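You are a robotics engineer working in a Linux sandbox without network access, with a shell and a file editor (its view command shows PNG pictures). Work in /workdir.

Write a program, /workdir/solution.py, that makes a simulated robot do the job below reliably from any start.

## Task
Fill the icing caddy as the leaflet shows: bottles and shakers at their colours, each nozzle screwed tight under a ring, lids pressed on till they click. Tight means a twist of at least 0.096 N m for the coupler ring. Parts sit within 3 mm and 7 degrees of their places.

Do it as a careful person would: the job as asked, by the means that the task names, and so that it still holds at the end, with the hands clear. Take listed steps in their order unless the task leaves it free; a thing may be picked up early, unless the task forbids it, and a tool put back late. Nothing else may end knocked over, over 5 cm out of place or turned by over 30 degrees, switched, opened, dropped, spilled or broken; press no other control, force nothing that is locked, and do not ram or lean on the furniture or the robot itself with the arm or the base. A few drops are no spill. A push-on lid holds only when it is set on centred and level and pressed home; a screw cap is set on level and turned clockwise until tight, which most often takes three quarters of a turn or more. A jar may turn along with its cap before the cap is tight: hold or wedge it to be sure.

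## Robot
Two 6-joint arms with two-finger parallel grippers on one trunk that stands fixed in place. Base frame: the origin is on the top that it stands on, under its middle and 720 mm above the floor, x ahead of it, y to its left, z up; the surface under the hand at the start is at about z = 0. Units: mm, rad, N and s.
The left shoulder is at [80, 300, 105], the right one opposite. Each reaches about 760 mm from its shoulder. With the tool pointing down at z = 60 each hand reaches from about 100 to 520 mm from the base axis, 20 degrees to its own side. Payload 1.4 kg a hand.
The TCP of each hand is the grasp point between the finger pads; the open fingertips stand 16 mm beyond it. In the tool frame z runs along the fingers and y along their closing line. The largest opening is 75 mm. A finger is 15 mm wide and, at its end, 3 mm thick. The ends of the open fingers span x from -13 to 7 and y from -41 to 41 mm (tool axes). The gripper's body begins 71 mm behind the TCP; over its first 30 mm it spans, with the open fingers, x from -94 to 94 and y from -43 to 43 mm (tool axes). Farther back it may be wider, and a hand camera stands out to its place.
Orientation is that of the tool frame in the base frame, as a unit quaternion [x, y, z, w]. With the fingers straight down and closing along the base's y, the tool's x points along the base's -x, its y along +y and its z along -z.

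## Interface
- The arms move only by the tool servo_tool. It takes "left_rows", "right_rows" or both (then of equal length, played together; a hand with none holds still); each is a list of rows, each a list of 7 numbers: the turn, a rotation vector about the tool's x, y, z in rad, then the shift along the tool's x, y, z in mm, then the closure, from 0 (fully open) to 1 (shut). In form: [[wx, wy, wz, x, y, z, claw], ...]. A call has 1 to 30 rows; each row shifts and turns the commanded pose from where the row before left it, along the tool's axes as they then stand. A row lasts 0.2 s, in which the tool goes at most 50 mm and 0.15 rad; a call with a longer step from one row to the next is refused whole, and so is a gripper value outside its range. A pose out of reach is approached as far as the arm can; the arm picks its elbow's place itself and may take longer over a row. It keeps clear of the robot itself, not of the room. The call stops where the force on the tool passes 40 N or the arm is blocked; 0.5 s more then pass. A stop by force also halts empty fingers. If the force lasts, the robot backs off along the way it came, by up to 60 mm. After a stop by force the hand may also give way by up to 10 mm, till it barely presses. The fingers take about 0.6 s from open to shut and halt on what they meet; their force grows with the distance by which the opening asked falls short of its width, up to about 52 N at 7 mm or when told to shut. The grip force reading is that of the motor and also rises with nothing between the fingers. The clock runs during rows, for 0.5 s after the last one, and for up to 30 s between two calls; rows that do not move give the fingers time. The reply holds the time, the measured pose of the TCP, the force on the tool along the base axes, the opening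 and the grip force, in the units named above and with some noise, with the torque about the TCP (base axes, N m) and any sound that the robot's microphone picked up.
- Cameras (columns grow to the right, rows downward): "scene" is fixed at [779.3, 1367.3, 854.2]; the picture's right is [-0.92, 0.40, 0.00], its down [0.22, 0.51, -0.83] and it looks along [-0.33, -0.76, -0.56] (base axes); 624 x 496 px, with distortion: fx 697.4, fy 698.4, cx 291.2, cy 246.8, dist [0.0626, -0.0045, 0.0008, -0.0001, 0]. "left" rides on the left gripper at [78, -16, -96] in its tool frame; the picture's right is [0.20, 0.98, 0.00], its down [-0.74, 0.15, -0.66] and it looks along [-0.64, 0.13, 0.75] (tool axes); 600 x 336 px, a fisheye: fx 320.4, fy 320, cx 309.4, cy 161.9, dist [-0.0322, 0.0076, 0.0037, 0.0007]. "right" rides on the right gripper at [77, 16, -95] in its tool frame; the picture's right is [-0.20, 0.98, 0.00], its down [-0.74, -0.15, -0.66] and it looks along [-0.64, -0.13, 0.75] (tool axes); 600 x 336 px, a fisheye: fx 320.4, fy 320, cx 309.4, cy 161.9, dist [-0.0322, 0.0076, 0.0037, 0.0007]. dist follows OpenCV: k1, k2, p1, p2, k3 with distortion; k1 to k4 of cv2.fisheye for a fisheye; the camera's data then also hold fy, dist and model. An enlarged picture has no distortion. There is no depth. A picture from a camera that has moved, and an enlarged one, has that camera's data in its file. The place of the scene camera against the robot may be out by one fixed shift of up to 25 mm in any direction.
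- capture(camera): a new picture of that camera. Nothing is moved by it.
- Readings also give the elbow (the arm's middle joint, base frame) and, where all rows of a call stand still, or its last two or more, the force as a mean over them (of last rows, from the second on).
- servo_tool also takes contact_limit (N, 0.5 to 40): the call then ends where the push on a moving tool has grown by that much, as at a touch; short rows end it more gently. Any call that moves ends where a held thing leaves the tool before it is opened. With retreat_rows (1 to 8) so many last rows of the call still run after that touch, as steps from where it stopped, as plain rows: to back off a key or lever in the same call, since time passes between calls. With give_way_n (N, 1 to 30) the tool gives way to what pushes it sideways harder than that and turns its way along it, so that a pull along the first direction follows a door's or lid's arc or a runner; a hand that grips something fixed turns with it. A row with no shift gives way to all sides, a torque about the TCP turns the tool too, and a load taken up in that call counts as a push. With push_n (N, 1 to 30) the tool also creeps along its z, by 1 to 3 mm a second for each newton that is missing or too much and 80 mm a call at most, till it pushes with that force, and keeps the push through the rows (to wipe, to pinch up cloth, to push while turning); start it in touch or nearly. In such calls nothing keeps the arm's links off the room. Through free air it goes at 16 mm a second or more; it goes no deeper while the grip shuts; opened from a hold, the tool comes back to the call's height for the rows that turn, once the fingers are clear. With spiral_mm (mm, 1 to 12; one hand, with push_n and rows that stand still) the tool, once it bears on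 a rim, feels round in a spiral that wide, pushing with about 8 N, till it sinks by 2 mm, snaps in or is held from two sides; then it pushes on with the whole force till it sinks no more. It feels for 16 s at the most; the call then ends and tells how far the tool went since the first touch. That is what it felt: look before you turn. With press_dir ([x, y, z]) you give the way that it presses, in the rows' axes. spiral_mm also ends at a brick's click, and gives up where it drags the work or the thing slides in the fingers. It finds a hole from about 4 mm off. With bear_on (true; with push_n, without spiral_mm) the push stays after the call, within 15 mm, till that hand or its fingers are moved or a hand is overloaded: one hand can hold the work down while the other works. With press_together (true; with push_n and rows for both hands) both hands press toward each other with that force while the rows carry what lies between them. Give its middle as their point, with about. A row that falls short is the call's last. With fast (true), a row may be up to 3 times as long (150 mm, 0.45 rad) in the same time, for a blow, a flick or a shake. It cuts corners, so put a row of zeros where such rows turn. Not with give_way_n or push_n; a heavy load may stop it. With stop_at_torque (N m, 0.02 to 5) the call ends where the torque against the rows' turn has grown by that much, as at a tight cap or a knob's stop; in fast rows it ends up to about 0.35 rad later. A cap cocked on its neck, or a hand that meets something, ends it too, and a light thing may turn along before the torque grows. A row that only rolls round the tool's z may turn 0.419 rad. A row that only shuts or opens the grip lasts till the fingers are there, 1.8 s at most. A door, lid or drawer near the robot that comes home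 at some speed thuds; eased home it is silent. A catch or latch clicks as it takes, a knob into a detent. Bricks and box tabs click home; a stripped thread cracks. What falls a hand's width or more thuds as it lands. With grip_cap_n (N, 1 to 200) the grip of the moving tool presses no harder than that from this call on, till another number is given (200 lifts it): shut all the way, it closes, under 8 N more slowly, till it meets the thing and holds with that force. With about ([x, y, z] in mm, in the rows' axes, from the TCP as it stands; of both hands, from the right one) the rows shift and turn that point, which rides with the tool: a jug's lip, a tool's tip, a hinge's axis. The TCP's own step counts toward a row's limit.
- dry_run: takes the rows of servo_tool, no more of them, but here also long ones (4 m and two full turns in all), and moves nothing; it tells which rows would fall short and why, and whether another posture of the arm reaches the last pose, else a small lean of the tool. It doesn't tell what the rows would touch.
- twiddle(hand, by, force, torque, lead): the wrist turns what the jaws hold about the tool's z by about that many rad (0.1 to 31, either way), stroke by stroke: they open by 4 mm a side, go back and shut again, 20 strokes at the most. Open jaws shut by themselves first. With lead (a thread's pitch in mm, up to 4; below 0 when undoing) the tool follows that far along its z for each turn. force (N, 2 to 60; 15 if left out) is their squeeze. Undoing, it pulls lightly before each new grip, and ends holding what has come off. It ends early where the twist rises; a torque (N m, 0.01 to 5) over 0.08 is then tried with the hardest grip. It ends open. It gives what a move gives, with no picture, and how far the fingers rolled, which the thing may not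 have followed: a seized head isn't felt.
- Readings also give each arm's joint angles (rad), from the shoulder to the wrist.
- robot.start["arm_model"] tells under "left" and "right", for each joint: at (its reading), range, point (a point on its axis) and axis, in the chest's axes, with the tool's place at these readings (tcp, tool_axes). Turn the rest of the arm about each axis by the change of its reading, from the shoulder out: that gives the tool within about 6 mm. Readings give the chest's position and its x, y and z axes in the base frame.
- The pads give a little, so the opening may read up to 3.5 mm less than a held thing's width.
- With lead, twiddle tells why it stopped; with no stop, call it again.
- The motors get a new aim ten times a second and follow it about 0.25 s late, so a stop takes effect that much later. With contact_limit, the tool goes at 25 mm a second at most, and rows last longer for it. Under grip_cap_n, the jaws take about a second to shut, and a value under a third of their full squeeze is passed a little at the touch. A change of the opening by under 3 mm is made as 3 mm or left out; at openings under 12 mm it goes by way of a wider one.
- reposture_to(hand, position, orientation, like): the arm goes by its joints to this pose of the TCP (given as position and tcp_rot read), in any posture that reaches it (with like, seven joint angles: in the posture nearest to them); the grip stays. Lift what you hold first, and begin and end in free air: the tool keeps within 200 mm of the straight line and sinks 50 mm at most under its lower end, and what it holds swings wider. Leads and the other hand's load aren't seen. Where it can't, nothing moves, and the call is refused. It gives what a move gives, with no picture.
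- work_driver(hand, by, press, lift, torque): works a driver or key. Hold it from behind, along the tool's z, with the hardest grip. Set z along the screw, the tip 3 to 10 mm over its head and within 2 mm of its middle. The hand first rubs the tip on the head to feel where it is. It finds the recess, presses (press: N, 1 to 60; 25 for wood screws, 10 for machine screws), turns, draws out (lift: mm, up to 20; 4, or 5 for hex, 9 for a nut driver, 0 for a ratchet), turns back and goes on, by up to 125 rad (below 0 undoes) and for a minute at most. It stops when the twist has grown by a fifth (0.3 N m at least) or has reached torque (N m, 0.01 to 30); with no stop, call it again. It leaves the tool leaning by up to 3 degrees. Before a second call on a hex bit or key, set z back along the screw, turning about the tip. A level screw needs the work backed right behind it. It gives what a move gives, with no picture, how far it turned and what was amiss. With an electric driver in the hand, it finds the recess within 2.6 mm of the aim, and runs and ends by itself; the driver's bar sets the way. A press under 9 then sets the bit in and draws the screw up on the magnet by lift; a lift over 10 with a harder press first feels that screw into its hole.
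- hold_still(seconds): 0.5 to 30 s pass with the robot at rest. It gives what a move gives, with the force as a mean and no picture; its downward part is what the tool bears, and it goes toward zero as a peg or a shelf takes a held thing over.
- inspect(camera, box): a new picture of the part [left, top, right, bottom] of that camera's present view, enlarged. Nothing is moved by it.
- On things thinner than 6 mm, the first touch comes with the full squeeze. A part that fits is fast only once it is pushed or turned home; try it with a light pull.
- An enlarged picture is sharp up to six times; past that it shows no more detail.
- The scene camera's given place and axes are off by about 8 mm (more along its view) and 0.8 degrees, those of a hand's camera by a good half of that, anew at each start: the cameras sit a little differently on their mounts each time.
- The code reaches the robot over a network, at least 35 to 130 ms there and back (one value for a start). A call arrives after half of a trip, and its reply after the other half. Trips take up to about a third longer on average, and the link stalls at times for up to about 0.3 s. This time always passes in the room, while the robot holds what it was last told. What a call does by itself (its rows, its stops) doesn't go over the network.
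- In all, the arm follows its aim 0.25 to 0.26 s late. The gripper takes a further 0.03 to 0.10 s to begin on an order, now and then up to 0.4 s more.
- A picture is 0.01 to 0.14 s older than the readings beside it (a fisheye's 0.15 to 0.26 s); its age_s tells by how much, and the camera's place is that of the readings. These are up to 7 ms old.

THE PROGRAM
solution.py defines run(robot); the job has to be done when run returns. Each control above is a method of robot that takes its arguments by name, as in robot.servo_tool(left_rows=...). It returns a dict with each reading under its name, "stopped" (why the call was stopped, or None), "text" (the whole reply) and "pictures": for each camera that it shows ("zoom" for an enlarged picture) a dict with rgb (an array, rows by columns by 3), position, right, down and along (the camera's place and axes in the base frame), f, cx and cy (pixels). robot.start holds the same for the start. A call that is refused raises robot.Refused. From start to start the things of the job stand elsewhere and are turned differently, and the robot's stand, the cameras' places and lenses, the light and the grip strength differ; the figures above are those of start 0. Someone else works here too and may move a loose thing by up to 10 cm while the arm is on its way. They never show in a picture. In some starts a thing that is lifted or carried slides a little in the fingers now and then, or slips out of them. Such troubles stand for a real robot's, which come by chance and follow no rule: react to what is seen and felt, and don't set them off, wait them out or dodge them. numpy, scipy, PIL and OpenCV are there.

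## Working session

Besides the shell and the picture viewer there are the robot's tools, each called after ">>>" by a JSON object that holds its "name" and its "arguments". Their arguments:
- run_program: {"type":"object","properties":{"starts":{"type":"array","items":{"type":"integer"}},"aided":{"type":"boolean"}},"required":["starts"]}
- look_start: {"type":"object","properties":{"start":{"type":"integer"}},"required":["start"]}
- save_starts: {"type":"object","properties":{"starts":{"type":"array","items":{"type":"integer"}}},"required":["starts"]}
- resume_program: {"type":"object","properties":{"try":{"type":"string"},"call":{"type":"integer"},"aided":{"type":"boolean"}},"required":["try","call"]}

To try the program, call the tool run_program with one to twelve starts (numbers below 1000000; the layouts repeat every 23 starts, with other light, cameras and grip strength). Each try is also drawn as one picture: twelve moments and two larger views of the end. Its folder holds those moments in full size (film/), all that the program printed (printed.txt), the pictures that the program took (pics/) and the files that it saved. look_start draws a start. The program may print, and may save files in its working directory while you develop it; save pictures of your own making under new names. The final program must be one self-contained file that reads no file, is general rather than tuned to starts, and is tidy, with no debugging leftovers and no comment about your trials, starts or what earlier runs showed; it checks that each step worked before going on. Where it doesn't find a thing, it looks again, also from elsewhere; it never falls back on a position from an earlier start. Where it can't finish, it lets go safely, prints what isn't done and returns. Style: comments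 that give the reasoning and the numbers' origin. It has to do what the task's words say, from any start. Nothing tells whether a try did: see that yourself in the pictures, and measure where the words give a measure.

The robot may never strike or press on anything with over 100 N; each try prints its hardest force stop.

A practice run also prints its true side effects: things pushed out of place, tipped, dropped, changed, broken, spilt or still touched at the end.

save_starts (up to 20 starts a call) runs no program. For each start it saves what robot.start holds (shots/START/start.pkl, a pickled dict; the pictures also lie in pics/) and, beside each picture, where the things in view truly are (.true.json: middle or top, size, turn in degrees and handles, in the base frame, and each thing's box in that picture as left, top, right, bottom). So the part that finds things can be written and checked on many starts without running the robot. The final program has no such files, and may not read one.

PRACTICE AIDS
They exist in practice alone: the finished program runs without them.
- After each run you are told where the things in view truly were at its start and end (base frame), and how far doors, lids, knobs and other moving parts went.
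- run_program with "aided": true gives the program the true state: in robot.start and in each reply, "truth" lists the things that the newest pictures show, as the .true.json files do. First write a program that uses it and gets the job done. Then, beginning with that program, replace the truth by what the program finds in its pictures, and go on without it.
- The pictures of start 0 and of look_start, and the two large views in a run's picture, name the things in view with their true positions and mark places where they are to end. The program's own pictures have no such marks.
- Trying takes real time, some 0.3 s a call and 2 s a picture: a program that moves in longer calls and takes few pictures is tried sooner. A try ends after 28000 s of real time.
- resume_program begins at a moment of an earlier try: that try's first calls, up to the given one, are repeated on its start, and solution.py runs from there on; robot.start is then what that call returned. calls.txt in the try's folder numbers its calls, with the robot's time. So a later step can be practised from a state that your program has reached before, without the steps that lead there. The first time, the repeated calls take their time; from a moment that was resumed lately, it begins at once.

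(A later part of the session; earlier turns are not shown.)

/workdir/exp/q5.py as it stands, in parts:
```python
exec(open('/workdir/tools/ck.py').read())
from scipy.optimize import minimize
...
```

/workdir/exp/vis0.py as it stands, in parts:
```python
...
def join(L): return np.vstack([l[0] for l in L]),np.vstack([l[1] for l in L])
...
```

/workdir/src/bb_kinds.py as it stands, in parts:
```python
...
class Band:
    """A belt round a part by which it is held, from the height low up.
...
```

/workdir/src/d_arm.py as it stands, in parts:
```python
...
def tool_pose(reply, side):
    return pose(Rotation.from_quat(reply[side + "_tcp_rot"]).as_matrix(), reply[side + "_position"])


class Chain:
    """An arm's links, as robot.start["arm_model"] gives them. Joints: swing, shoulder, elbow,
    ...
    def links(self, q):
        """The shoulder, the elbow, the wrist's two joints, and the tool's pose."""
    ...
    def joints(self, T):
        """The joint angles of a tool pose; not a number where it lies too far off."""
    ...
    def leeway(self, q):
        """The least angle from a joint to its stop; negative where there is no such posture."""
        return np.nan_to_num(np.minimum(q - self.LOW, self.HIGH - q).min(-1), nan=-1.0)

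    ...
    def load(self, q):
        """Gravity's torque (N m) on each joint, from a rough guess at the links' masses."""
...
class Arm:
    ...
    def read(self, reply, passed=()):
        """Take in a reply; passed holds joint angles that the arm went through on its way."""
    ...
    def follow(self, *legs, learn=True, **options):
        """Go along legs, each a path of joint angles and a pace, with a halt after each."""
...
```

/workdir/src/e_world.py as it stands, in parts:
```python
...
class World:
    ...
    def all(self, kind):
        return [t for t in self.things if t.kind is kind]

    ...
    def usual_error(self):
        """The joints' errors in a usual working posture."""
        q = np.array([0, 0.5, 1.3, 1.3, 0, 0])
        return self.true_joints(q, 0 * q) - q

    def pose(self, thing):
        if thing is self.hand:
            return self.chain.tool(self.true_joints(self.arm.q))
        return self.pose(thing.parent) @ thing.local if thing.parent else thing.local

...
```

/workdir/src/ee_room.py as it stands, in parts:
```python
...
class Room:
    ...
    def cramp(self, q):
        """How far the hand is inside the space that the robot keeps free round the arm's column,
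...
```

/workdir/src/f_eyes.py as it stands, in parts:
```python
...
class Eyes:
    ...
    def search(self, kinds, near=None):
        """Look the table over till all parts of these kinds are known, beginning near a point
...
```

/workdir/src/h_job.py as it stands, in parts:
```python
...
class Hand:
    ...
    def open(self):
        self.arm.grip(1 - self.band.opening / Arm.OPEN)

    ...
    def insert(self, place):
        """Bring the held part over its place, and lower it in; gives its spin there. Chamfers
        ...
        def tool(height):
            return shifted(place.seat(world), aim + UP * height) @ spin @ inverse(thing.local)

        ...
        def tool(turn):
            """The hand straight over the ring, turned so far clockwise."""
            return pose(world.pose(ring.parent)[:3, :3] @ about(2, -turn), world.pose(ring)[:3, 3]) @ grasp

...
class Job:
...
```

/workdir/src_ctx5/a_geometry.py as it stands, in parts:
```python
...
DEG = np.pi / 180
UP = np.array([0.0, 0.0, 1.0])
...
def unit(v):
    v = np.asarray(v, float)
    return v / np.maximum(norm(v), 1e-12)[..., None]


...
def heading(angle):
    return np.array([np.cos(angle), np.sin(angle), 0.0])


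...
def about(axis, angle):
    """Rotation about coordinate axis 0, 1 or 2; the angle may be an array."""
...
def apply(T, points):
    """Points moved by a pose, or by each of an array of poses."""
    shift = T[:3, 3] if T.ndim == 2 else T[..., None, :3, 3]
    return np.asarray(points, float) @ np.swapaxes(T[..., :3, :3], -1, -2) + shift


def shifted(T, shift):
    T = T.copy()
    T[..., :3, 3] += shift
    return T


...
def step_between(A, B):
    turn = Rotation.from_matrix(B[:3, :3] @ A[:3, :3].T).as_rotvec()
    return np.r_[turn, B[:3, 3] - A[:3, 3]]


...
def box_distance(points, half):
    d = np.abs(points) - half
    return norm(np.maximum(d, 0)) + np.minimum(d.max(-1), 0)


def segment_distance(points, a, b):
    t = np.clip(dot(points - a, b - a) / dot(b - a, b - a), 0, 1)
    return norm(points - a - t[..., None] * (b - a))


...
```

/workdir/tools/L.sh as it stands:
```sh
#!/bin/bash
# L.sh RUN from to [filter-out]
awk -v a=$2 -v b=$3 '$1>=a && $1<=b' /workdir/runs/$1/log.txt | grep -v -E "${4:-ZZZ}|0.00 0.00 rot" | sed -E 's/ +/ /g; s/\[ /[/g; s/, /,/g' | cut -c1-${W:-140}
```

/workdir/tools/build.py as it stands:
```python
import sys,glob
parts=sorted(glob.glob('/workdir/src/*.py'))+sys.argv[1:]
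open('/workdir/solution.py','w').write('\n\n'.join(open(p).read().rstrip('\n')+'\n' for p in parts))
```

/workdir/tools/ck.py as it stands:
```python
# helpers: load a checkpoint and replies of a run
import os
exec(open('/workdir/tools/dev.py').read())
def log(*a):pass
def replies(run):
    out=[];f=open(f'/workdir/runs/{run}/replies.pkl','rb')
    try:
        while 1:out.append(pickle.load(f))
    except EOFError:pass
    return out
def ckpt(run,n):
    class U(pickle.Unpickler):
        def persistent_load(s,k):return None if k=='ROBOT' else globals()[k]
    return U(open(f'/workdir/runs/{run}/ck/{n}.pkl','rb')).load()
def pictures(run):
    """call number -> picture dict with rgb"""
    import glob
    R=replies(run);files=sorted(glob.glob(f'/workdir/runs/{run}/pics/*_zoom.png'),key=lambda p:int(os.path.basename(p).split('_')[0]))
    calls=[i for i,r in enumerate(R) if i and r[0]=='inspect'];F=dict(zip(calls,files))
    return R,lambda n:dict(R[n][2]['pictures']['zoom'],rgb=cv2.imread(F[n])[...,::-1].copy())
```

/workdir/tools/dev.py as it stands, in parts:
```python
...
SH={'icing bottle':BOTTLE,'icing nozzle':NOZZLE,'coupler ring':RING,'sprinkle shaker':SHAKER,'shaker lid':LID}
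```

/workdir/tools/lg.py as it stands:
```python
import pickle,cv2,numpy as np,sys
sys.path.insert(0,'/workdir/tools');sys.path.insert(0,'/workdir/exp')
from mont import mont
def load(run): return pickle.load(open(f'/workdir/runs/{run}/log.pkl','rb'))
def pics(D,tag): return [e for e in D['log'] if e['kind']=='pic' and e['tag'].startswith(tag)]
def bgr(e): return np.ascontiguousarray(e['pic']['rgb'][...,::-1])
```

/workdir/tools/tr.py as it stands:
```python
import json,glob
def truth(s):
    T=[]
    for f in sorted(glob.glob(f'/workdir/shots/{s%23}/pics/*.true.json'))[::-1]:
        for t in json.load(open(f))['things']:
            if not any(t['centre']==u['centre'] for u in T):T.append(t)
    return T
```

```bash
cd /workdir; cat tools/dev.py; python3 - <<'E'
import json,glob
f=glob.glob('/workdir/shots/8/pics/*scene*.true.json')+glob.glob('/workdir/shots/8/*scene*.true.json');print(f)
d=json.load(open(f[0]));print(type(d));
for t in (d if isinstance(d,list) else d.get('things',d)):print(str(t)[:230])
E
```

```text
import sys,glob,time,pickle,types
sys.path.insert(0,'/workdir/tools')
from lg import *
from tr import truth
for f in sorted(glob.glob('/workdir/src/*.py')):exec(compile(open(f).read(),f,'exec'))
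np.set_printoptions(precision=2,suppress=True,linewidth=200)
def paint(v):return np.ascontiguousarray(v.rgb[...,::-1]).clip(0,255).astype(np.uint8)
def dots(o,u,col=(255,0,255),r=8):
    for p in u:
        if abs(p).max()<5000: cv2.circle(o,(int(p[0]*8),int(p[1]*8)),r,col,-1,cv2.LINE_AA,3)
    return o
SH={'icing bottle':BOTTLE,'icing nozzle':NOZZLE,'coupler ring':RING,'sprinkle shaker':SHAKER,'shaker lid':LID}
['/workdir/shots/8/pics/000_scene.true.json']
<class 'dict'>
{'name': 'sprinkle shaker', 'centre': [642.0, 591.0, 32.0], 'size': [32.0, 32.0, 52.0], 'yaw': 27.0, 'tilt': 0, 'foot_top_z': [6.0, 58.0], 'box': [88, 417, 120, 461]}
{'name': 'icing bottle', 'centre': [597.0, 470.0, 49.0], 'size': [40.0, 40.0, 86.0], 'yaw': -135.0, 'tilt': 0, 'foot_top_z': [6.0, 92.0], 'box': [102, 330, 145, 387]}
{'name': 'icing nozzle', 'centre': [379.0, 416.0, 22.0], 'size': [24.0, 22.0, 32.0], 'yaw': -15.0, 'tilt': 0, 'foot_top_z': [6.0, 38.0], 'box': [247, 298, 261, 318]}
{'name': 'icing bottle', 'centre': [673.0, 410.0, 49.0], 'size': [40.0, 40.0, 86.0], 'yaw': 177.0, 'tilt': 0, 'foot_top_z': [6.0, 92.0], 'box': [47, 316, 84, 371]}
{'name': 'icing nozzle', 'centre': [210.0, 350.0, 16.0], 'size': [24.0, 22.0, 32.0], 'yaw': -123.0, 'tilt': 0, 'foot_top_z': [0.0, 32.0], 'box': [324, 254, 336, 274]}
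{'name': 'icing bottle', 'centre': [690.0, 546.0, 49.0], 'size': [40.0, 40.0, 86.0], 'yaw': 30.0, 'tilt': 0, 'foot_top_z': [6.0, 92.0], 'box': [35, 388, 86, 451]}
{'name': 'icing nozzle', 'centre': [258.0, 238.0, 22.0], 'size': [24.0, 22.0, 32.0], 'yaw': 75.0, 'tilt': 0, 'foot_top_z': [6.0, 38.0], 'box': [279, 223, 290, 242]}
{'name': 'icing bottle', 'centre': [718.0, 470.0, 49.0], 'size': [40.0, 40.0, 86.0], 'yaw': -135.0, 'tilt': 0, 'foot_top_z': [6.0, 92.0], 'box': [10, 353, 61, 409]}
{'name': 'icing nozzle', 'centre': [164.0, 405.0, 16.0], 'size': [24.0, 22.0, 32.0], 'yaw': -100.0, 'tilt': 0, 'foot_top_z': [0.0, 32.0]}
{'name': 'sprinkle shaker', 'centre': [470.0, 650.0, 26.0], 'size': [32.0, 32.0, 52.0], 'yaw': 140.0, 'tilt': 0, 'foot_top_z': [0.0, 52.0], 'box': [231, 416, 258, 458]}
{'name': 'sprinkle shaker', 'centre': [466.0, 518.0, 32.0], 'size': [32.0, 32.0, 52.0], 'yaw': -27.0, 'tilt': 0, 'foot_top_z': [6.0, 58.0], 'box': [208, 342, 232, 380]}
{'name': 'coupler ring', 'centre': [209.0, 124.0, 14.0], 'size': [34.0, 34.0, 15.0], 'yaw': -135.0, 'tilt': 0, 'foot_top_z': [6.0, 21.0], 'box': [279, 191, 295, 207]}
{'name': 'coupler ring', 'centre': [159.0, 74.0, 14.0], 'size': [34.0, 34.0, 15.0], 'yaw': -135.0, 'tilt': 0, 'foot_top_z': [6.0, 21.0], 'box': [293, 176, 308, 190]}
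{'name': 'coupler ring', 'centre': [178.0, 167.0, 14.0], 'size': [34.0, 34.0, 15.0], 'yaw': 158.0, 'tilt': 0, 'foot_top_z': [6.0, 21.0], 'box': [300, 200, 317, 215]}
{'name': 'coupler ring', 'centre': [119.0, 136.0, 14.0], 'size': [34.0, 34.0, 15.0], 'yaw': -144.0, 'tilt': 0, 'foot_top_z': [6.0, 21.0], 'box': [321, 186, 336, 201]}
{'name': 'shaker lid', 'centre': [260.0, 64.0, 13.0], 'size': [34.0, 34.0, 13.0], 'yaw': 90.0, 'tilt': 0, 'foot_top_z': [6.0, 19.0], 'box': [247, 183, 264, 196]}
```

```bash
cd /workdir; cat tools/tr.py; cat > exp/r3.py <<'E'
exec(open('/workdir/tools/dev.py').read())
for s in range(23):
    T=truth(s);side=-1 if s in(2,7,10,19) else 1
    out=[]
    for t in T:
        if 'centre' not in t or t['name'] not in SH:continue
        c=np.array(t['centre']);d=np.hypot(c[0]-60,c[1]-300*side);f=t.get('foot_top_z',[0])[0]
        if d<165 or d>690 or (t['tilt'] and t['tilt']<70) or np.hypot(*c[:2])<150:out.append('%s(%d,%d) d%d f%.0f t%d'%(t['name'].split()[1],c[0],c[1],d,f,t['tilt']))
    print(s,len(T),'; '.join(out))
E
timeout 100 python3 exp/r3.py
```

```text
import json,glob
def truth(s):
    T=[]
    for f in sorted(glob.glob(f'/workdir/shots/{s%23}/pics/*.true.json'))[::-1]:
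        for t in json.load(open(f))['things']:
            if not any(t['centre']==u['centre'] for u in T):T.append(t)
    return T
0 16 nozzle(160,235) d119 f0 t0; nozzle(194,252) d142 f-12 t105; ring(97,43) d259 f6 t0
1 16 ring(174,193) d156 f0 t12; ring(122,81) d227 f6 t0
2 16 nozzle(139,-336) d86 f-2 t20; nozzle(138,-468) d185 f-1 t19; shaker(182,-265) d126 f6 t0
3 16 nozzle(219,234) d172 f0 t21; ring(139,215) d116 f0 t0; ring(110,53) d252 f6 t0
4 16 nozzle(185,360) d138 f0 t0; nozzle(133,332) d79 f0 t0; nozzle(159,226) d123 f6 t0
5 16 ring(121,64) d243 f6 t0
6 16 nozzle(232,248) d179 f0 t20; ring(149,280) d91 f0 t0; ring(125,54) d254 f6 t0
7 16 nozzle(135,-316) d76 f0 t0; shaker(201,-261) d146 f6 t0
8 16 nozzle(210,350) d158 f0 t0; nozzle(164,405) d147 f0 t0
9 16 bottle(740,442) d694 f6 t0; nozzle(161,183) d154 f0 t0; ring(130,142) d172 f0 t15; ring(99,78) d225 f6 t0
10 16 shaker(106,-72) d232 f0 t0; nozzle(137,-318) d79 f0 t17; nozzle(130,-426) d144 f0 t0; ring(137,-684) d391 f-1 t12
11 16 nozzle(210,302) d150 f0 t0; ring(124,130) d181 f0 t19; ring(110,32) d272 f6 t0
12 16 ring(118,130) d179 f0 t15; ring(110,53) d252 f6 t0
13 16 nozzle(141,250) d95 f0 t0; ring(121,143) d168 f-1 t11
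14 16 nozzle(137,226) d106 f0 t0; nozzle(145,202) d129 f-12 t104; ring(133,-11) d319 f6 t0; ring(60,148) d152 f0 t0
15 16 nozzle(177,226) d138 f6 t0; ring(118,16) d289 f6 t0; ring(136,168) d152 f6 t0; ring(101,86) d217 f6 t0
16 16 ring(139,198) d129 f6 t0
17 16 nozzle(391,406) d347 f-2 t21; nozzle(148,270) d92 f0 t0; ring(185,204) d157 f-1 t12; ring(117,80) d227 f6 t0
18 16 bottle(717,528) d695 f6 t0; bottle(758,462) d716 f6 t0; ring(192,207) d161 f-1 t13
19 16 shaker(89,14) d315 f0 t0; nozzle(170,-327) d113 f6 t0; nozzle(139,-405) d131 f-2 t19; shaker(9,-99) d207 f0 t0; shaker(165,-214) d135 f6 t0
20 16 shaker(776,185) d725 f0 t0; bottle(689,-18) d704 f6 t0; bottle(705,-125) d772 f6 t0; bottle(788,-28) d798 f6 t0; bottle(780,-109) d828 f6 t0; shaker(774,82) d746 f6 t0; ring(115,-10) d314 f6 t0; ring(135,110) d204 f0 t14; ring(115,60) d246 f6 t0; lid(110,-98) d401 f6 t0
21 16 nozzle(180,297) d120 f-7 t105; ring(194,366) d149 f0 t0
22 16 nozzle(199,327) d141 f0 t0; nozzle(200,253) d147 f-11 t105; nozzle(169,252) d119 f0 t0; ring(148,-8) d320 f6 t0; ring(66,90) d210 f0 t11
```

```bash
cd /workdir; grep -n -E "PLAN|TROUBLE" runs/025_start7/log.txt | sed -E 's/ +/ /g' | cut -c1-170 | sed -n 5,16p
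```

```text
713:165 PLAN nozzle of the pink bottle 2.8 at [ 115.9 -624.5 0. ] lean 0 w 19.5 q [-1.38, 0.45, 1.69, 1.0, 0.02, -0.07] tilt 1 halt None
740:183 PLAN nozzle of the blue bottle 2.9 at [ 67. -472.1 -0. ] lean 0 w 19.5 q [-1.38, -0.16, 2.4, 0.9, 0.02, -0.58] tilt 1 halt None
767:201 PLAN nozzle of the green bottle 3.4 at [ 158.4 -529.2 3.6] lean 0 w 19.5 q [-1.08, 0.02, 2.21, 0.86, -0.09, -1.08] tilt 7 halt None
798:221 PLAN nozzle of the orange bottle 26.0 at [ 140.3 -317.1 0. ] lean 0 w 19.5 q [-0.53, -0.08, 2.49, 1.11, -0.08, 0.24] tilt 22 halt (array([ 382.3, -230.6, 6. ]), 0
816:235 TROUBLE the fingers cannot be brought to a nozzle
829:238 PLAN nozzle of the orange bottle 45.3 at [ 142.8 -318.8 -0.3] lean 0 w 19.5 q [-0.39, -0.04, 2.46, 1.11, -0.04, 0.14] tilt 22 halt (array([ 382.3, -230.6, 6. ]), 
847:256 TROUBLE the fingers cannot be brought to a nozzle
860:260 TROUBLE no nozzle is to be found within reach
928:271 TROUBLE no nozzle is to be found within reach
941:274 PLAN ring of the pink bottle 1.9 at [ 185.5 -595.9 5.9] lean 0 w 34.1 q [-1.18, 0.42, 1.72, 1.0, 0.02, 0.13] tilt 1 halt None
1031:344 PLAN ring of the blue bottle 2.1 at [ 268.4 -667. 6. ] lean 0 w 34.1 q [-1.06, 0.69, 1.3, 1.05, 0.05, 0.25] tilt 8 halt None
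1126:416 PLAN ring of the green bottle 2.7 at [ 268.6 -737.6 5.9] lean 0 w 34.1 q [-1.09, 1.01, 0.72, 1.33, -0.07, -0.83] tilt 7 halt None
```

```bash
cd /workdir; W=190 tools/L.sh 025_start7 221 256; python3 - <<'E'
import sys;sys.path.insert(0,'/workdir/tools')
from tr import truth
for t in truth(7):
    if abs(t['centre'][0]-135)<160 and abs(t['centre'][1]+316)<160:print(t['name'],t['centre'],t['tilt'],t['size'])
E
```

```text
221 fit bottle 0.76 0.42 rot [0.1 -0. 0.3] xyz [-0. -0.9 1.3]
221 fit nozzle 0.67 1.00 rot [0.5 0.3 0.4] xyz [0.3 -0.4 0.1]
221 placed [True,True] rot [0.6 0.2 -35. ] xyz [0.1 0.3 -0.3]
221 CHECKPOINT 221
221 PLAN nozzle of the orange bottle 26.0 at [140.3 -317.1 0. ] lean 0 w 19.5 q [-0.53,-0.08,2.49,1.11,-0.08,0.24] tilt 22 halt (array([382.3,-230.6,6. ]),0)
223 route 15 19.89
224 move [1. -14. 1. 5. 7. 5.] t 262.6 F [0.9,-0.5,0.8] M [0.02,0.03,0.05] open 31.5 gf 0.1 
225 fit nozzle 0.69 0.93 rot [-0. 0.2 0.1] xyz [2.1 2.4 0.6]
226 move [2. 13. -1. 2. 6. -2.] t 264.2 F [-0.7,-1.2,0.7] M [-0.02,0.03,-0.03] open 31.5 gf 0.0 
227 move [2. 4. -7. 22. -0. -3.] t 265.9 F [1.7,-1.6,6.1] M [0.04,-0.07,-0.04] open 31.5 gf 0.1 
228 fit nozzle 0.63 1.00 rot [-0.2 0.2 -0.1] xyz [0.6 2.4 0.4]
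228 pickmiss rot [0.5 0.7 0.2] xyz [-2.2 1.8 1.6]
229 move [1. -8. -19. 22. -7. -13.] t 268.0 F [2.5,-4.5,15.3] M [0.06,-0.28,-0.03] open 31.5 gf 0.1 
230 fit nozzle 0.68 1.00 rot [-0.1 -0.2 0.1] xyz [-0.1 0.4 0.5]
230 pickmiss rot [-0.1 -0.8 0.3] xyz [3.7 -1.5 3.8]
231 move [-5. -8. -16. 24. -10. -5.] t 270.1 F [3.0,-5.7,17.6] M [0.04,-0.36,-0.13] open 31.5 gf 0.1 
232 fit nozzle 0.68 1.00 rot [-0. -0.5 0.6] xyz [-0.3 0.2 0.7]
232 pickmiss rot [0.1 -0.5 0.1] xyz [2.5 -0.7 3.9]
233 move [-3. -6. -15. 24. -10. 1.] t 272.2 F [4.8,-7.0,19.5] M [0.09,-0.44,-0.08] open 31.5 gf 0.0 
234 fit nozzle 0.66 1.00 rot [-0.2 -0.1 0.1] xyz [-0.1 0.3 0.9]
234 pickmiss rot [0.1 -0.3 -0.2] xyz [2.1 -0.4 3.7]
235 move [-3. -5. -12. 24. -11. -4.] t 274.2 F [3.9,-7.6,22.6] M [0.09,-0.39,-0.11] open 31.5 gf 0.0 
235 TROUBLE the fingers cannot be brought to a nozzle
236 move [7. 3. 6. -25. 4. 19.] t 276.0 F [-1.0,0.0,-0.7] M [-0.01,-0.06,-0.02] open 31.5 gf 0.0 
236 route 16 45.48
237 move [-2. -1. 6. -11. 11. -8.] t 280.9 F [0.4,0.4,-1.6] M [-0.05,0.02,0.02] open 0.0 gf 0.2 
238 fit Caddy 0.79 0.77 rot [0.1 -0.1 0.3] xyz [-2.1 -1.4 -1.3]
238 fit bottle 0.61 0.39 rot [-0.1 0.2 0.1] xyz [-0.4 -0.8 1.1]
238 fit bottle 0.91 0.32 rot [-0.2 0. 0. ] xyz [-0.1 -0.3 0.3]
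238 fit bottle 0.89 0.32 rot [0.1 -0.4 -0.1] xyz [0.2 0.1 0.2]
238 fit bottle 0.65 0.87 rot [-0.3 0. -0. ] xyz [0.1 -0.1 -0.1]
238 fit nozzle 0.55 1.00 rot [0.1 -0.1 -0. ] xyz [-0.1 -0.1 0.2]
238 fit nozzle 0.56 1.00 rot [0.2 0. 0. ] xyz [0.1 0.1 -1. ]
238 fit nozzle 0.51 1.00 rot [0.4 0. 0. ] xyz [0.1 0.4 -0.9]
238 CHECKPOINT 238
238 PLAN nozzle of the orange bottle 45.3 at [142.8 -318.8 -0.3] lean 0 w 19.5 q [-0.39,-0.04,2.46,1.11,-0.04,0.14] tilt 22 halt (array([382.3,-230.6,6. ]),0)
240 route 17 6.53
241 move [4. 2. 31. -37. 13. 9.] t 286.9 F [1.9,-1.3,-0.2] M [0.01,0.01,-0.02] open 32.0 gf 0.0 
242 fit nozzle 0.51 0.97 rot [0. 0. 0.2] xyz [-0.3 -0.5 -0.7]
243 move [1. -20. -5. 13. 18. 13.] t 287.7 F [0.5,0.2,0.8] M [0.01,-0.01,-0.01] open 32.0 gf 0.2 
244 move [6. -86. -79. 153. 17. 15.] t 288.7 F [0.8,-1.0,-0.1] M [0.03,0.02,-0.01] open 32.0 gf 0.0 
245 fit nozzle 0.48 0.99 rot [-0.2 0.2 0.1] xyz [0.9 0.5 0.1]
245 pickmiss rot [-1.2 -0.5 -0.2] xyz [-0.5 -2.4 31.2]
247 move [0. -68. -74. 141. 12. 6.] t 290.4 F [0.9,-0.3,1.3] M [0.0,0.06,0.0] open 32.0 gf 0.1 
248 fit nozzle 0.54 0.97 rot [-0. 0.3 0. ] xyz [1. 0.3 0.2]
248 pickmiss rot [-0.8 -0. -0.1] xyz [0. -2.8 28.1]
250 move [-3. -56. -70. 131. 13. 4.] t 292.0 F [0.1,-1.0,0.5] M [-0.03,-0.01,0.0] open 32.0 gf 0.0 
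251 fit nozzle 0.52 0.97 rot [0.2 0.6 -1.1] xyz [0.7 -0.6 0.4]
251 pickmiss rot [-0.7 0.2 -0. ] xyz [0.6 -3. 25.3]
253 move [-4. -54. -71. 127. 13. 4.] t 293.7 F [0.4,0.5,0.8] M [-0.07,0.01,-0.02] open 32.0 gf 0.0 
254 fit nozzle 0.61 0.98 rot [-0.1 0.3 -0.1] xyz [0.4 0.4 -0.5]
254 pickmiss rot [-0.8 0.1 -0. ] xyz [0.9 -3.1 24.4]
256 move [-7. -50. -70. 123. 13. 4.] t 295.3 F [0.9,-1.1,0.3] M [0.0,0.04,0.06] open 32.0 gf 0.0 
256 TROUBLE the fingers cannot be brought to a nozzle
icing nozzle [135.0, -316.0, 16.0] 0 [24.0, 22.0, 32.0]
icing nozzle [61.0, -470.0, 16.0] 0 [24.0, 22.0, 32.0]
sprinkle shaker [201.0, -261.0, 32.0] 0 [32.0, 32.0, 52.0]
```

```bash
cd /workdir; cat > exp/r4.py <<'E'
exec(open('/workdir/tools/ck.py').read())
R=replies('025_start7');j=ckpt('025_start7',238)
for n in (222,223,239,240,241,243,244,246,247):
    name,kw,r=R[n];print(n,name,[l for l in r['text'].split('\n') if not l.startswith(('left','right','chest','time'))])
    if name!='dry_run':
        q=j.arm.chain.joints(tool_pose(r,'right'));print('   ',q,r['right_position'],j.room.cramp(q).round(1))
for n in (227,229):
    q=j.arm.chain.joints(tool_pose(R[n][2],'right'));print('   ',q,R[n][2]['right_position'],j.room.cramp(q).round(1))
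print(j.world.usual_error()/DEG)
E
export OPENBLAS_NUM_THREADS=1; timeout 100 python3 exp/r4.py; cat exp/dr.py | head -40; ls exp/q*.py; head -30 exp/q5.py
```

```text
222 dry_run ['every row is in reach']
223 dry_run ['every row is in reach']
239 dry_run []
240 dry_run []
241 servo_tool []
    [-0.39 -0.14  2.39  1.29 -0.05  0.15] [138.3, -317.1, 55.4] 5.9
243 servo_tool []
    [-0.39 -0.14  2.39  1.29 -0.04  0.14] [138.8, -317.9, 54.7] 6.2
244 servo_tool []
    [-0.39 -0.14  2.39  1.29 -0.04  0.14] [138.9, -317.9, 54.5] 6.2
246 reposture_to []
    [-0.39 -0.14  2.39  1.29 -0.05  0.15] [138.9, -317.6, 54.6] 6.1
247 servo_tool []
    [-0.39 -0.12  2.39  1.27 -0.05  0.15] [139.6, -317.7, 51.4] 6.3
    [-0.53 -0.07  2.48  1.15 -0.1   0.24] [137.3, -314.0, 25.8] 7.5
    [-0.53 -0.08  2.46  1.15 -0.1   0.23] [143.1, -317.4, 27.8] 5.6
[ 0.36  1.08 -0.23 -1.59  1.13  0.12]
def run(robot):
    j=J[0]=Job(robot);arm=j.arm;c=arm.chain;rng=np.random.default_rng(int(abs(robot.start['left_position'][0])*10));out=[]
    j.room.unknown=0
    arm.follow(([[arm.q[0],-0.15,1.5,1.4,0,0]],1))
    balls=j.pilot.balls(40)
    for q1 in (-1.0,0.0,1.0):
        arm.follow(([[q1,-0.25,2.1,1.2,0,0]],1));n=0
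        while n<130:
            q=rng.uniform([q1-.6,-1.2,2.0,0.0,-0.9,-1.9],[q1+.6,0.2,3.0,1.5,0.9,1.9]);T=c.tool(q)
            if not(5<T[2,3]<160 and T[2,2]<-0.3):continue
            b,s=j.room.gaps(q[None],balls)
            if not(b[0]>0 and -15<s[0]<60):continue
            st=step_between(arm.command,T);B=arm.command[:3,:3].T;n+=1
            try:r=robot.dry_run(**{arm.side+'_rows':[[*(B@st[:3]),*(B@st[3:]),0.45]]})['text']
            except robot.Refused as e:r='REF '+str(e)
            out.append((q,r))
    pickle.dump((arm.side,out),open('dry.pkl','wb'));print(out[0][1][:300])
exp/q1.py
exp/q2.py
exp/q3.py
exp/q4.py
exp/q5.py
exec(open('/workdir/tools/ck.py').read())
from scipy.optimize import minimize
A=pickle.load(open('/tmp/dry.pkl','rb'));bad=A[:,1]>0;q=A[:,10:].copy();L=A[:,0]>0;q[~L]*=[-1,1,1,1,-1,-1]
c=Chain('left');sh,el,pi,ya,T=c.links(q)
F={}
tg={'col':(c.base-UP*105,c.base+UP*0),'upper':(sh,el),'mast':(UP*0,UP*105),'mast2':(UP*0,UP*400),'pole':(UP*70,np.array([-165,0,600.])),'bar':(UP*105,c.base),'barlow':(UP*0,c.base-UP*105),'bar0':(UP*105,np.array([0,300,105.]))}
pts={'pi':pi,'ya':ya,'mid':(pi+ya)/2,'el':el,'fore':(el+pi)/2}
for x in (-90,-65,-44,-20,0,40,80):
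    for z in (-166,-130,-100,-70,-55,-40,-20,0):pts[f't{x},{z}']=apply(T,[[x,0,z]])[:,0]
for a,p in pts.items():
    for b,(u,v) in tg.items():F[a+' '+b]=segment_distance(p,u,v)
left=np.ones(len(q),bool)
for it in range(6):
    best=[]
    for n,f in F.items():
        o=np.argsort(f[left]);gain=np.cumsum(np.where(bad[left][o],1,-2));k=gain.argmax();best.append((gain[k],n,f[left][o][k],bad[left][o][:k+1].sum(),(~bad[left][o][:k+1]).sum()))
    best.sort(reverse=True);print([(n,round(float(t),1),int(a),int(b)) for g,n,t,a,b in best[:4]]);left&=F[best[0][1]]>best[0][2];print('left bad',(bad&left).sum(),'ok',(~bad&left).sum())
print(np.c_[A[:,:3],q,T[:,:3,3]][bad&left][:10])
side,out=pickle.load(open(f'runs/024_start0/dry.pkl','rb'));print([r for q,r in out if 'no cl' in r][:2])
```

```bash
cd /workdir; cat > exp/r4.py <<'E'
exec(open('/workdir/tools/ck.py').read())
R=replies('025_start7');j=ckpt('025_start7',238)
for n in (239,240,241,243,244,246,247):
    name,kw,r=R[n];print(n,name,{k:v for k,v in r.items() if not k.startswith(('left','right','chest','time','text','pictures'))}, r['text'][:400] if name=='dry_run' else [l for l in r['text'].split('\n') if len(l)>70])
import collections,re
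for s in (0,7):
    side,out=pickle.load(open(f'runs/024_start{s}/dry.pkl','rb'))
    C=collections.Counter(re.sub(r'[-0-9.]+','#',r) for q,r in out)
    for k,v in C.most_common(12):print(v,k[:330])
E
export OPENBLAS_NUM_THREADS=1; timeout 100 python3 exp/r4.py
```

```text
239 dry_run {'stopped': None} right hand would fall short: row 1 (row 1: joint 4 at its end (1 is at the shoulder); short by 271.0 mm and 2.147 rad; no clear posture reaches the last pose from here; it does with the tool turned by [-0.209, 0.122, 0.105] rad about the base axes)
240 dry_run {'stopped': None} right hand would fall short: row 1 (row 1: joint 4 at its end (1 is at the shoulder); short by 254.0 mm and 2.234 rad; another posture of the arm reaches the last pose)
241 servo_tool {'stopped': None} []
243 servo_tool {'stopped': None} ["right hand out of reach, approached as far as the arm can: row 1 (row 1: the arm would meet the robot's body; short by 9.0 mm and 0.052 rad)"]
244 servo_tool {'stopped': None} ["right hand out of reach, approached as far as the arm can: row 2 (row 2: the arm would meet the robot's body; short by 8.0 mm and 0.0 rad)"]
246 reposture_to {'stopped': None} []
247 servo_tool {'stopped': None} ["right hand out of reach, approached as far as the arm can: row 1 (row 1: the arm would meet the robot's body; short by 9.0 mm and 0.035 rad)"]
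230 every row is in reach
110 left hand would fall short: row # (row #: the arm would meet the robot's body; short by # mm and # rad; no clear posture reaches the last pose from here; it does with the tool turned by [#, #, #] rad about the base axes)
38 left hand would fall short: row # (row #: the arm would meet the robot's body; short by # mm and # rad; no clear posture reaches the last pose from here)
12 left hand would fall short: row # (row #: the arm would meet the robot's body; short by # mm and # rad; another posture of the arm reaches the last pose)
236 every row is in reach
107 right hand would fall short: row # (row #: the arm would meet the robot's body; short by # mm and # rad; no clear posture reaches the last pose from here; it does with the tool turned by [#, #, #] rad about the base axes)
37 right hand would fall short: row # (row #: the arm would meet the robot's body; short by # mm and # rad; no clear posture reaches the last pose from here)
10 right hand would fall short: row # (row #: the arm would meet the robot's body; short by # mm and # rad; another posture of the arm reaches the last pose)
```

```bash
cd /workdir; cat > exp/dr2.py <<'E'
def run(robot):
    j=J[0]=Job(robot);arm=j.arm;c=arm.chain;out=[]
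    j.room.unknown=0
    arm.follow(([[arm.q[0],-0.15,1.5,1.4,0,0]],1))
    arm.follow(([[0,-0.05,2.1,1.0,0,0]],1))
    band=Band(19.5,3.8,4.5,range(-56,50,7))
    for b in (-12,-50):
      for i,row in enumerate(band.tools):
        for k,tl in enumerate(row):
            def at(d):return shifted(pose(about(2,b*DEG))@tl,c.base*[1,1,0]+d*heading(b*DEG))
            if b==-50 and (i%2 or k%2):continue
            ds=np.arange(170,39,-5);q=c.joints(np.array([at(d) for d in ds]));ok=c.leeway(q)>0.01
            if not ok[0] or not ok[:16].all():continue
            n=len(ok) if ok.all() else ok.argmin()
            keep=arm.command;rows=[]
            for T in [*c.tool(np.linspace(arm.q,q[0],7)[1:]),at(ds[n-1])]:
                st=step_between(arm.command,T);rows.append(arm.row(st,0.58));arm.command=T
            arm.command=keep
            try:r=robot.dry_run(**{arm.side+'_rows':rows})['text']
            except robot.Refused as e:r='REF '+str(e)
            out.append((b,band.pitches[i]/DEG,k*15,ds[n-1],at(ds[n-1]),r))
    pickle.dump((arm.side,out),open('dry.pkl','wb'));print(len(out),out[0][-1][:300])
E
python3 tools/build.py exp/devlog.py exp/dr2.py
```

```text
(no output)
```

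>>> {"name": "run_program", "arguments": {"starts": [7]}}

```text
start 7: the program ran to its end; ended at 23 s after 283 calls; force stops 0; side effects: none; picture: runs/029_start7/film.png
truly, at the start (base frame, mm): sprinkle shaker middle [205.0, -30.0, 32.0], turned -90.0 degrees; icing bottle middle [309.0, -145.0, 49.0], turned -118.0 degrees; icing nozzle middle [135.0, -316.0, 16.0], turned -64.0 degrees; icing bottle middle [399.0, -129.0, 49.0], turned 28.0 degrees; icing nozzle middle [61.0, -470.0, 16.0], turned 156.0 degrees; icing bottle middle [264.0, -69.0, 49.0], turned 49.0 degrees; icing nozzle middle [152.0, -528.0, 22.0], turned 54.0 degrees; icing bottle middle [375.0, -60.0, 49.0], turned -90.0 degrees; icing nozzle middle [108.0, -622.0, 16.0], turned 180.0 degrees; sprinkle shaker middle [168.0, -83.0, 32.0], turned -142.0 degrees; sprinkle shaker middle [201.0, -261.0, 32.0], turned -109.0 degrees; coupler ring middle [260.0, -665.0, 14.0], turned -90.0 degrees; coupler ring middle [260.0, -735.0, 14.0], turned -90.0 degrees; coupler ring middle [178.0, -594.0, 14.0], turned -77.0 degrees; coupler ring middle [210.0, -760.0, 14.0], turned 1.0 degrees; shaker lid middle [330.0, -665.0, 13.0], turned -90.0 degrees
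truly, at the end (base frame, mm): sprinkle shaker middle [205.0, -30.0, 32.0], turned -90.0 degrees; icing bottle middle [309.0, -145.0, 49.0], turned -118.0 degrees; icing nozzle middle [135.0, -316.0, 16.0], turned -64.0 degrees; icing bottle middle [399.0, -129.0, 49.0], turned 28.0 degrees; icing nozzle middle [61.0, -470.0, 16.0], turned 156.0 degrees; icing bottle middle [264.0, -69.0, 49.0], turned 49.0 degrees; icing nozzle middle [152.0, -528.0, 22.0], turned 54.0 degrees; icing bottle middle [375.0, -60.0, 49.0], turned -90.0 degrees; icing nozzle middle [108.0, -622.0, 16.0], turned 180.0 degrees; sprinkle shaker middle [168.0, -83.0, 32.0], turned -142.0 degrees; sprinkle shaker middle [201.0, -261.0, 32.0], turned -109.0 degrees; coupler ring middle [260.0, -665.0, 14.0], turned -90.0 degrees; coupler ring middle [260.0, -735.0, 14.0], turned -90.0 degrees; coupler ring middle [178.0, -594.0, 14.0], turned -77.0 degrees; coupler ring middle [210.0, -760.0, 14.0], turned 1.0 degrees; shaker lid middle [330.0, -665.0, 13.0], turned -90.0 degrees
281 right hand would fall short: row 3, 4, 5, 6, 7 (row 3: the arm would meet the robot's body; short by 11.0 mm and 0.07 rad; no clear posture reaches the last pose from here)
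```

```bash
cd /workdir; cat > exp/q6.py <<'E'
exec(open('/workdir/tools/ck.py').read())
import re,collections
side,out=pickle.load(open('runs/029_start7/dry.pkl','rb'));c=Chain(side)
print(collections.Counter(re.sub(r'[0-9.]+ (mm|rad)','#',r).split(';')[0] for *_,r in out).most_common(12))
tab={}
D=[]
for b,p,s,d,T,r in out:
    m=re.search(r"short: row 7 \(row 7: the arm would meet the robot's body; short by ([0-9.]+) mm",r)
    if m:
        x=float(m[1]);tab[b,round(p),s]='%4d'%(d+x);D.append(shifted(T,x*heading(b*DEG)))
    elif 'every row' in r:tab[b,round(p),s]='<%3d'%d
    else:tab[b,round(p),s]='   ?'
pickle.dump(np.array(D),open('/tmp/bound.pkl','wb'))
for b in(-12,-50):
  S=sorted({s for bb,p,s in tab if bb==b},key=lambda s:(s+180)%360)
  print('    ',*['%4d'%s for s in S])
  for p in sorted({p for bb,p,s in tab if bb==b}):print('%4d'%p,*[tab.get((b,p,s),'    ') for s in S])
E
export OPENBLAS_NUM_THREADS=1; timeout 100 python3 exp/q6.py
```

```text
[("right hand would fall short: row 7 (row 7: the arm would meet the robot's body", 239), ("right hand would fall short: row 6, 7 (row 6: the arm would meet the robot's body", 20), ("right hand would fall short: row 4, 5, 6, 7 (row 4: the arm would meet the robot's body", 10), ("right hand would fall short: row 5, 6, 7 (row 5: the arm would meet the robot's body", 7), ("right hand would fall short: row 3, 4, 5, 6, 7 (row 3: the arm would meet the robot's body", 5)]
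      210  225  240  255  270  285  300  315  330  345    0   15   30   45   60   75   90  105  120  135  150
 -42                                     134  161    ?         ?    ?    ?                                   
 -35                                139  133  155    ?    ?    ?    ?  170  136                              
 -28                           134  139  131  122    ?    ?    ?    ?  126  136  133                         
 -21                      132  136  136  126  118    ?    ?    ?    ?  123  135  134  132                    
 -14                 136  133  135  132  119  121  163    ?    ?    ?  126  129  132  132  138               
  -7            150  138  132  132  126  111  114  150    ?    ?  166  132  124  129  131  138  153          
   0            150  138  131  127  118  100  105  136  164  164  156  125  117  126  127  136  153          
   7       169  149  136  131  123  107   87   87  121  148  151  147  125  109  122  126  134  150    ?     
  14       164  165  143  127  115   95   85   82  109  132  137  136  123  100  115  123  129  145  168     
  21         ?  169  143  124  106   90   83   75   97  117  122  122  118  103  109  121  126  143  157     
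  28    ?    ?  169  143  122  101   91   82   71   87  101  106  107  110  103   98  115  122  146  158    ?
  35    ?  171  162  143  122  103   91   79   67   76   86   91   94  100  101   95  109  119  141  156    ?
  42    ?  171  156  143  122  105   91   76   64   67   74   78   80   87   94   97   97  116  132  151    ?
  49    ?  171  151  142  122  105   89   75   63   56   60   66   70   75   86   94   98  115  126  146    ?
      240  270  300  330    0   30   60   90  120  150
 -42                 165         ?                    
 -28            139  150    ?    ?  135               
 -14       146  142  139    ?    ?  131  143          
   0  165  151  142  127  165  157  117  129  153     
  14    ?  150  139  118  132  136   98  123  144     
  28    ?  154  136  113   99  107  105  116  140    ?
  42    ?  158  131  107   85   82   94   97  132    ?
```

```bash
cd /workdir; cat > exp/q7.py <<'E'
exec(open('/workdir/tools/ck.py').read())
from scipy.optimize import least_squares
D=pickle.load(open('/tmp/bound.pkl','rb'));c=Chain('right');q=c.joints(D);ok=np.isfinite(q).all(1);q=q[ok];D=D[ok]
sh,el,pi,ya,T=c.links(q)
j=ckpt('025_start7',238);old=j.room.cramp(q);print('old',old.mean(),old.std(),old.min(),old.max())
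foot=c.base*[1,1,0]
def parts(x):
    A=apply(T,[x[0:3],x[4:7],x[8:11]])
    return np.array([x[3]-segment_distance(A[:,0],foot,foot+UP*x[12]),x[7]-segment_distance(A[:,1],sh,el),x[11]-segment_distance(A[:,2],foot,foot+UP*x[12])])
best=None
rng=np.random.default_rng(0)
for k in range(25):
    x0=np.array([-44,0,-40,135,80,16,-110,60,40,10,-90,90,105.])+rng.normal(size=13)*15*(k>0)
    r=least_squares(lambda x:parts(x).max(0),x0,loss='soft_l1',f_scale=2)
    if best is None or r.cost<best.cost:best=r
x=best.x;print(x.round(1),best.fun.std(),np.abs(best.fun).max(),np.bincount(parts(x).argmax(0)))
w=np.argsort(-np.abs(best.fun))[:12];print(np.c_[best.fun[w],parts(x).argmax(0)[w],q[w]])
E
export OPENBLAS_NUM_THREADS=1; timeout 300 python3 exp/q7.py
```

```text
old -4.98569789259356 11.597773115688952 -42.008393988929754 23.90349449733297
[ -39.7   -7.   -46.7  132.4   73.4   13.2 -168.4   84.6   -1.    46.6  -65.7   80.   128.8] 8.246858547472716 38.969243001524006 [115  85  39]
[[-38.97   0.    -1.37   0.13   2.33   1.11  -0.25   0.5 ]
 [-38.94   0.    -1.44   0.37   2.24   1.21  -0.31   0.37]
 [-34.52   0.    -1.26  -0.11   2.43   1.01  -0.15   0.64]
 [-33.47   0.    -1.64   0.25   2.38   1.07  -0.5    0.66]
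 [-28.21   0.    -1.1   -0.33   2.52   0.95   0.     0.82]
 [-27.39   0.    -1.55  -0.     2.46   1.    -0.38   0.84]
 [-23.57   1.    -1.18   0.4    2.2    1.26  -0.14   0.16]
 [-20.06   0.    -1.39  -0.23   2.53   0.97  -0.21   1.04]
 [-18.47   1.    -0.57  -0.61   2.69   0.78  -0.55  -1.06]
 [-18.03   0.    -0.87  -0.51   2.6    0.93   0.21   1.03]
 [-17.91   2.    -0.87  -0.46   2.57   1.03  -0.24  -1.57]
 [-17.59   1.    -1.15   0.16   2.31   1.15  -0.12   0.22]]
```

```bash
cd /workdir; cat > exp/q7.py <<'E'
exec(open('/workdir/tools/ck.py').read())
from scipy.optimize import least_squares
D=pickle.load(open('/tmp/bound.pkl','rb'));c=Chain('right');q=c.joints(D);ok=np.isfinite(q).all(1);q=q[ok];D=D[ok]
sh,el,pi,ya,T=c.links(q)
foot=c.base*[1,1,0]
def parts(x):
    A=apply(T,[x[0:3],x[4:7],x[8:11]])
    return np.array([x[3]-box_distance(A[:,0]-foot-[x[15],0,0],np.abs(x[12:15])),x[7]-segment_distance(A[:,1],sh,el),x[11]-segment_distance(A[:,2],foot,foot+UP*x[16])])
best=None
rng=np.random.default_rng(0)
for k in range(60):
    x0=np.array([-44,0,-40,100,80,16,-110,60,40,10,-90,90,36,100,14,0,105.])+rng.normal(size=17)*20*(k>0)
    r=least_squares(lambda x:parts(x).max(0),x0,loss='soft_l1',f_scale=2,max_nfev=60)
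    if best is None or r.cost<best.cost:best=r
x=best.x;print(x.round(1),best.fun.std(),np.abs(best.fun).max(),np.bincount(parts(x).argmax(0)))
w=np.argsort(-np.abs(best.fun))[:12];print(np.c_[best.fun[w],parts(x).argmax(0)[w],q[w]])
E
export OPENBLAS_NUM_THREADS=1; timeout 500 python3 exp/q7.py
```

```text
[   0.6   31.7    3.     8.   -65.    12.7 -133.2  -44.9   -5.1    7.5  -56.8  102.5   78.   164.5    9.8  135.2  102.3] 0.4663627011192941 0.952895655098251 [237   0   2]
[[ 0.95  0.   -0.48 -0.44  2.59  0.99  0.    0.78]
 [ 0.95  0.    0.12 -0.51  2.62  1.03 -0.   -1.5 ]
 [ 0.95  0.    0.08 -0.49  2.61  1.02 -0.   -1.81]
 [ 0.95  0.   -0.59 -0.49  2.61  1.02 -0.   -1.81]
 [ 0.95  0.   -0.36 -0.44  2.59  0.99  0.    0.37]
 [ 0.95  0.   -0.1  -0.21  2.44  0.91 -0.   -0.41]
 [ 0.95  0.   -1.16 -0.38  2.56  0.97  0.    1.28]
 [ 0.95  0.   -0.44 -0.49  2.62  1.02  0.    0.55]
 [ 0.95  0.   -1.1  -0.33  2.52  0.95  0.    0.82]
 [ 0.95  0.   -1.14 -0.43  2.58  0.99  0.    1.83]
 [ 0.95  0.   -0.5  -0.5   2.62  1.02  0.    1.8 ]
 [ 0.95  0.   -1.01 -0.34  2.53  0.95  0.    0.39]]
```

```bash
cd /workdir; cat > exp/q7.py <<'E'
exec(open('/workdir/tools/ck.py').read())
from scipy.optimize import least_squares
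D=pickle.load(open('/tmp/bound.pkl','rb'));c=Chain('right');q=c.joints(D);ok=np.isfinite(q).all(1);q=q[ok];D=D[ok]
foot=c.base*[1,1,0];out=unit((D[:,:3,3]-foot)*[1,1,0])
L0=c.links(q);L1=c.links(c.joints(shifted(D,out*10)))
def parts(x,L=L0):
    sh,el,pi,ya,T=L
    A=apply(T,[x[0:3],x[4:7],x[8:11]])
    return np.array([x[3]-box_distance(A[:,0]-foot-[x[15],0,0],np.abs(x[12:15])),x[7]-segment_distance(A[:,1],sh,el),x[11]-segment_distance(A[:,2],foot,foot+UP*x[16])])
def res(x):
    a,b=parts(x).max(0),parts(x,L1).max(0)
    return a/np.clip((a-b)/10,0.05,1)+10*(a-b<1)
best=None
rng=np.random.default_rng(0)
for k in range(50):
    x0=np.array([-44,0,-40,100,80,16,-110,60,40,10,-90,90,36,50,40,0,105.])+rng.normal(size=17)*15*(k>0)
    r=least_squares(res,x0,loss='soft_l1',f_scale=2,max_nfev=50)
    if best is None or r.cost<best.cost:best=r
x=best.x;print(x.round(1),best.fun.std(),np.abs(best.fun).max(),np.bincount(parts(x).argmax(0)))
w=np.argsort(-np.abs(best.fun))[:12];print(np.c_[best.fun[w],parts(x).argmax(0)[w],q[w]])
E
export OPENBLAS_NUM_THREADS=1; timeout 500 python3 exp/q7.py
```

```text
[ -26.2    1.1  -52.1  106.1   88.6   19.1 -157.7   68.2  -30.3   -2.2  -67.6  132.4   17.7   69.7  -35.5  -14.5  104.7] 6.646510505859168 27.87476337736331 [ 47  64 128]
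[[ 27.87   2.     1.1   -0.01   2.81   0.87   0.71  -0.84]
 [-25.76   2.    -0.57  -0.61   2.69   0.78  -0.55  -1.06]
 [ 23.82   2.     1.06   0.15   2.67   0.99   0.59  -0.62]
 [-22.78   1.    -0.1   -0.47   2.58   0.93  -0.08  -0.67]
 [ 21.29   2.     0.98  -0.22   2.82   0.88   0.66  -1.05]
 [ 20.02   2.     0.05  -0.93   2.76   0.95   0.34   0.72]
 [ 19.59   2.     0.48  -0.74   2.76   1.03   0.73   1.45]
 [ 18.     2.     0.96  -0.03   2.69   0.97   0.56  -0.78]
 [ 18.     2.     0.3   -0.03   2.69   0.97   0.56  -0.78]
 [ 15.09   2.    -0.1   -0.82   2.72   0.95   0.21   0.6 ]
 [-15.05   2.    -0.87  -0.35   2.65   0.89  -0.36   1.42]
 [ 15.     2.    -0.54  -0.41   2.6    1.06  -0.05   0.45]]
```

```bash
cd /workdir; cat > exp/r5.py <<'E'
exec(open('/workdir/tools/ck.py').read())
import sys,collections,re
for run in ['025_start%d'%s for s in(0,1,2,3,7,8)]:
    R=replies(run)
    for n,x in enumerate(R):
        if n==0:continue
        name,kw,r=x
        if name in('servo_tool','reposture_to'):
            L=[l for l in r['text'].split('\n') if len(l)>70 and not l.startswith(('chest','left_joint','right_joint'))]
            L=[l for l in L if 'torque' not in l and 'twist' not in l]
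            if L and not(run.endswith('7') and 240<n<257):print(run,n,L[0][:200])
E
export OPENBLAS_NUM_THREADS=1; timeout 100 python3 exp/r5.py | head -50;  W=150 tools/L.sh 025_start3 104 108 fit; W=150 tools/L.sh 025_start3 199 203 fit
```

```text
105 move [2. -15. 7. -2. 1. -0.] t 103.7 F [-3.3,0.6,-1.0] M [-0.01,-0.03,0.04] open 51.8 gf 0.0 
106 placed [True,True] rot [-0.4 0.1 89.9] xyz [0.6 -0.3 -0.6]
106 CHECKPOINT 106
106 colours [0.71,0.49,0.03,0.38,0.1,0.47,0.13,0.38,0.58]
106 colours [0.71,0.49,0.03,0.38,0.1,0.47,0.13,0.38,0.58]
106 PLAN green bottle 9.7 at [666.3 408.6 6. ] lean 0 w 24.6 q [0.18,0.94,0.75,0.73,0.03,0.03] tilt 42 halt (array([498.5,398.8,6. ]),0)
106 route 15 21.38
107 move [-2. 46. -97. 47. 0. 3.] t 107.5 F [-2.5,-1.6,-0.6] M [-0.02,-0.06,-0.05] open 36.2 gf 0.0 
107 TROUBLE the arm met something on its way
200 move [3. -3. 9. 1. 1. -1.] t 226.9 F [-1.6,0.5,-1.1] M [0.0,-0.05,0.03] open 51.8 gf 0.0 
201 placed [True,True] rot [-0.3 -0.4 179.9] xyz [0.6 0.4 0.5]
201 CHECKPOINT 201
201 colours [0.03]
201 colours [0.03]
201 PLAN orange bottle 11.6 at [729.2 437.5 6. ] lean 0 w 24.6 q [0.18,1.07,0.66,0.45,-0.1,-0.06] tilt 56 halt (array([498.2,399.2,6. ]),0)
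201 route 24 20.79
202 move [-3. -54. 87. -34. 5. -1.] t 231.2 F [-3.9,-1.4,-1.2] M [0.04,-0.04,0.06] open 36.2 gf 0.0 
202 TROUBLE the arm met something on its way
```

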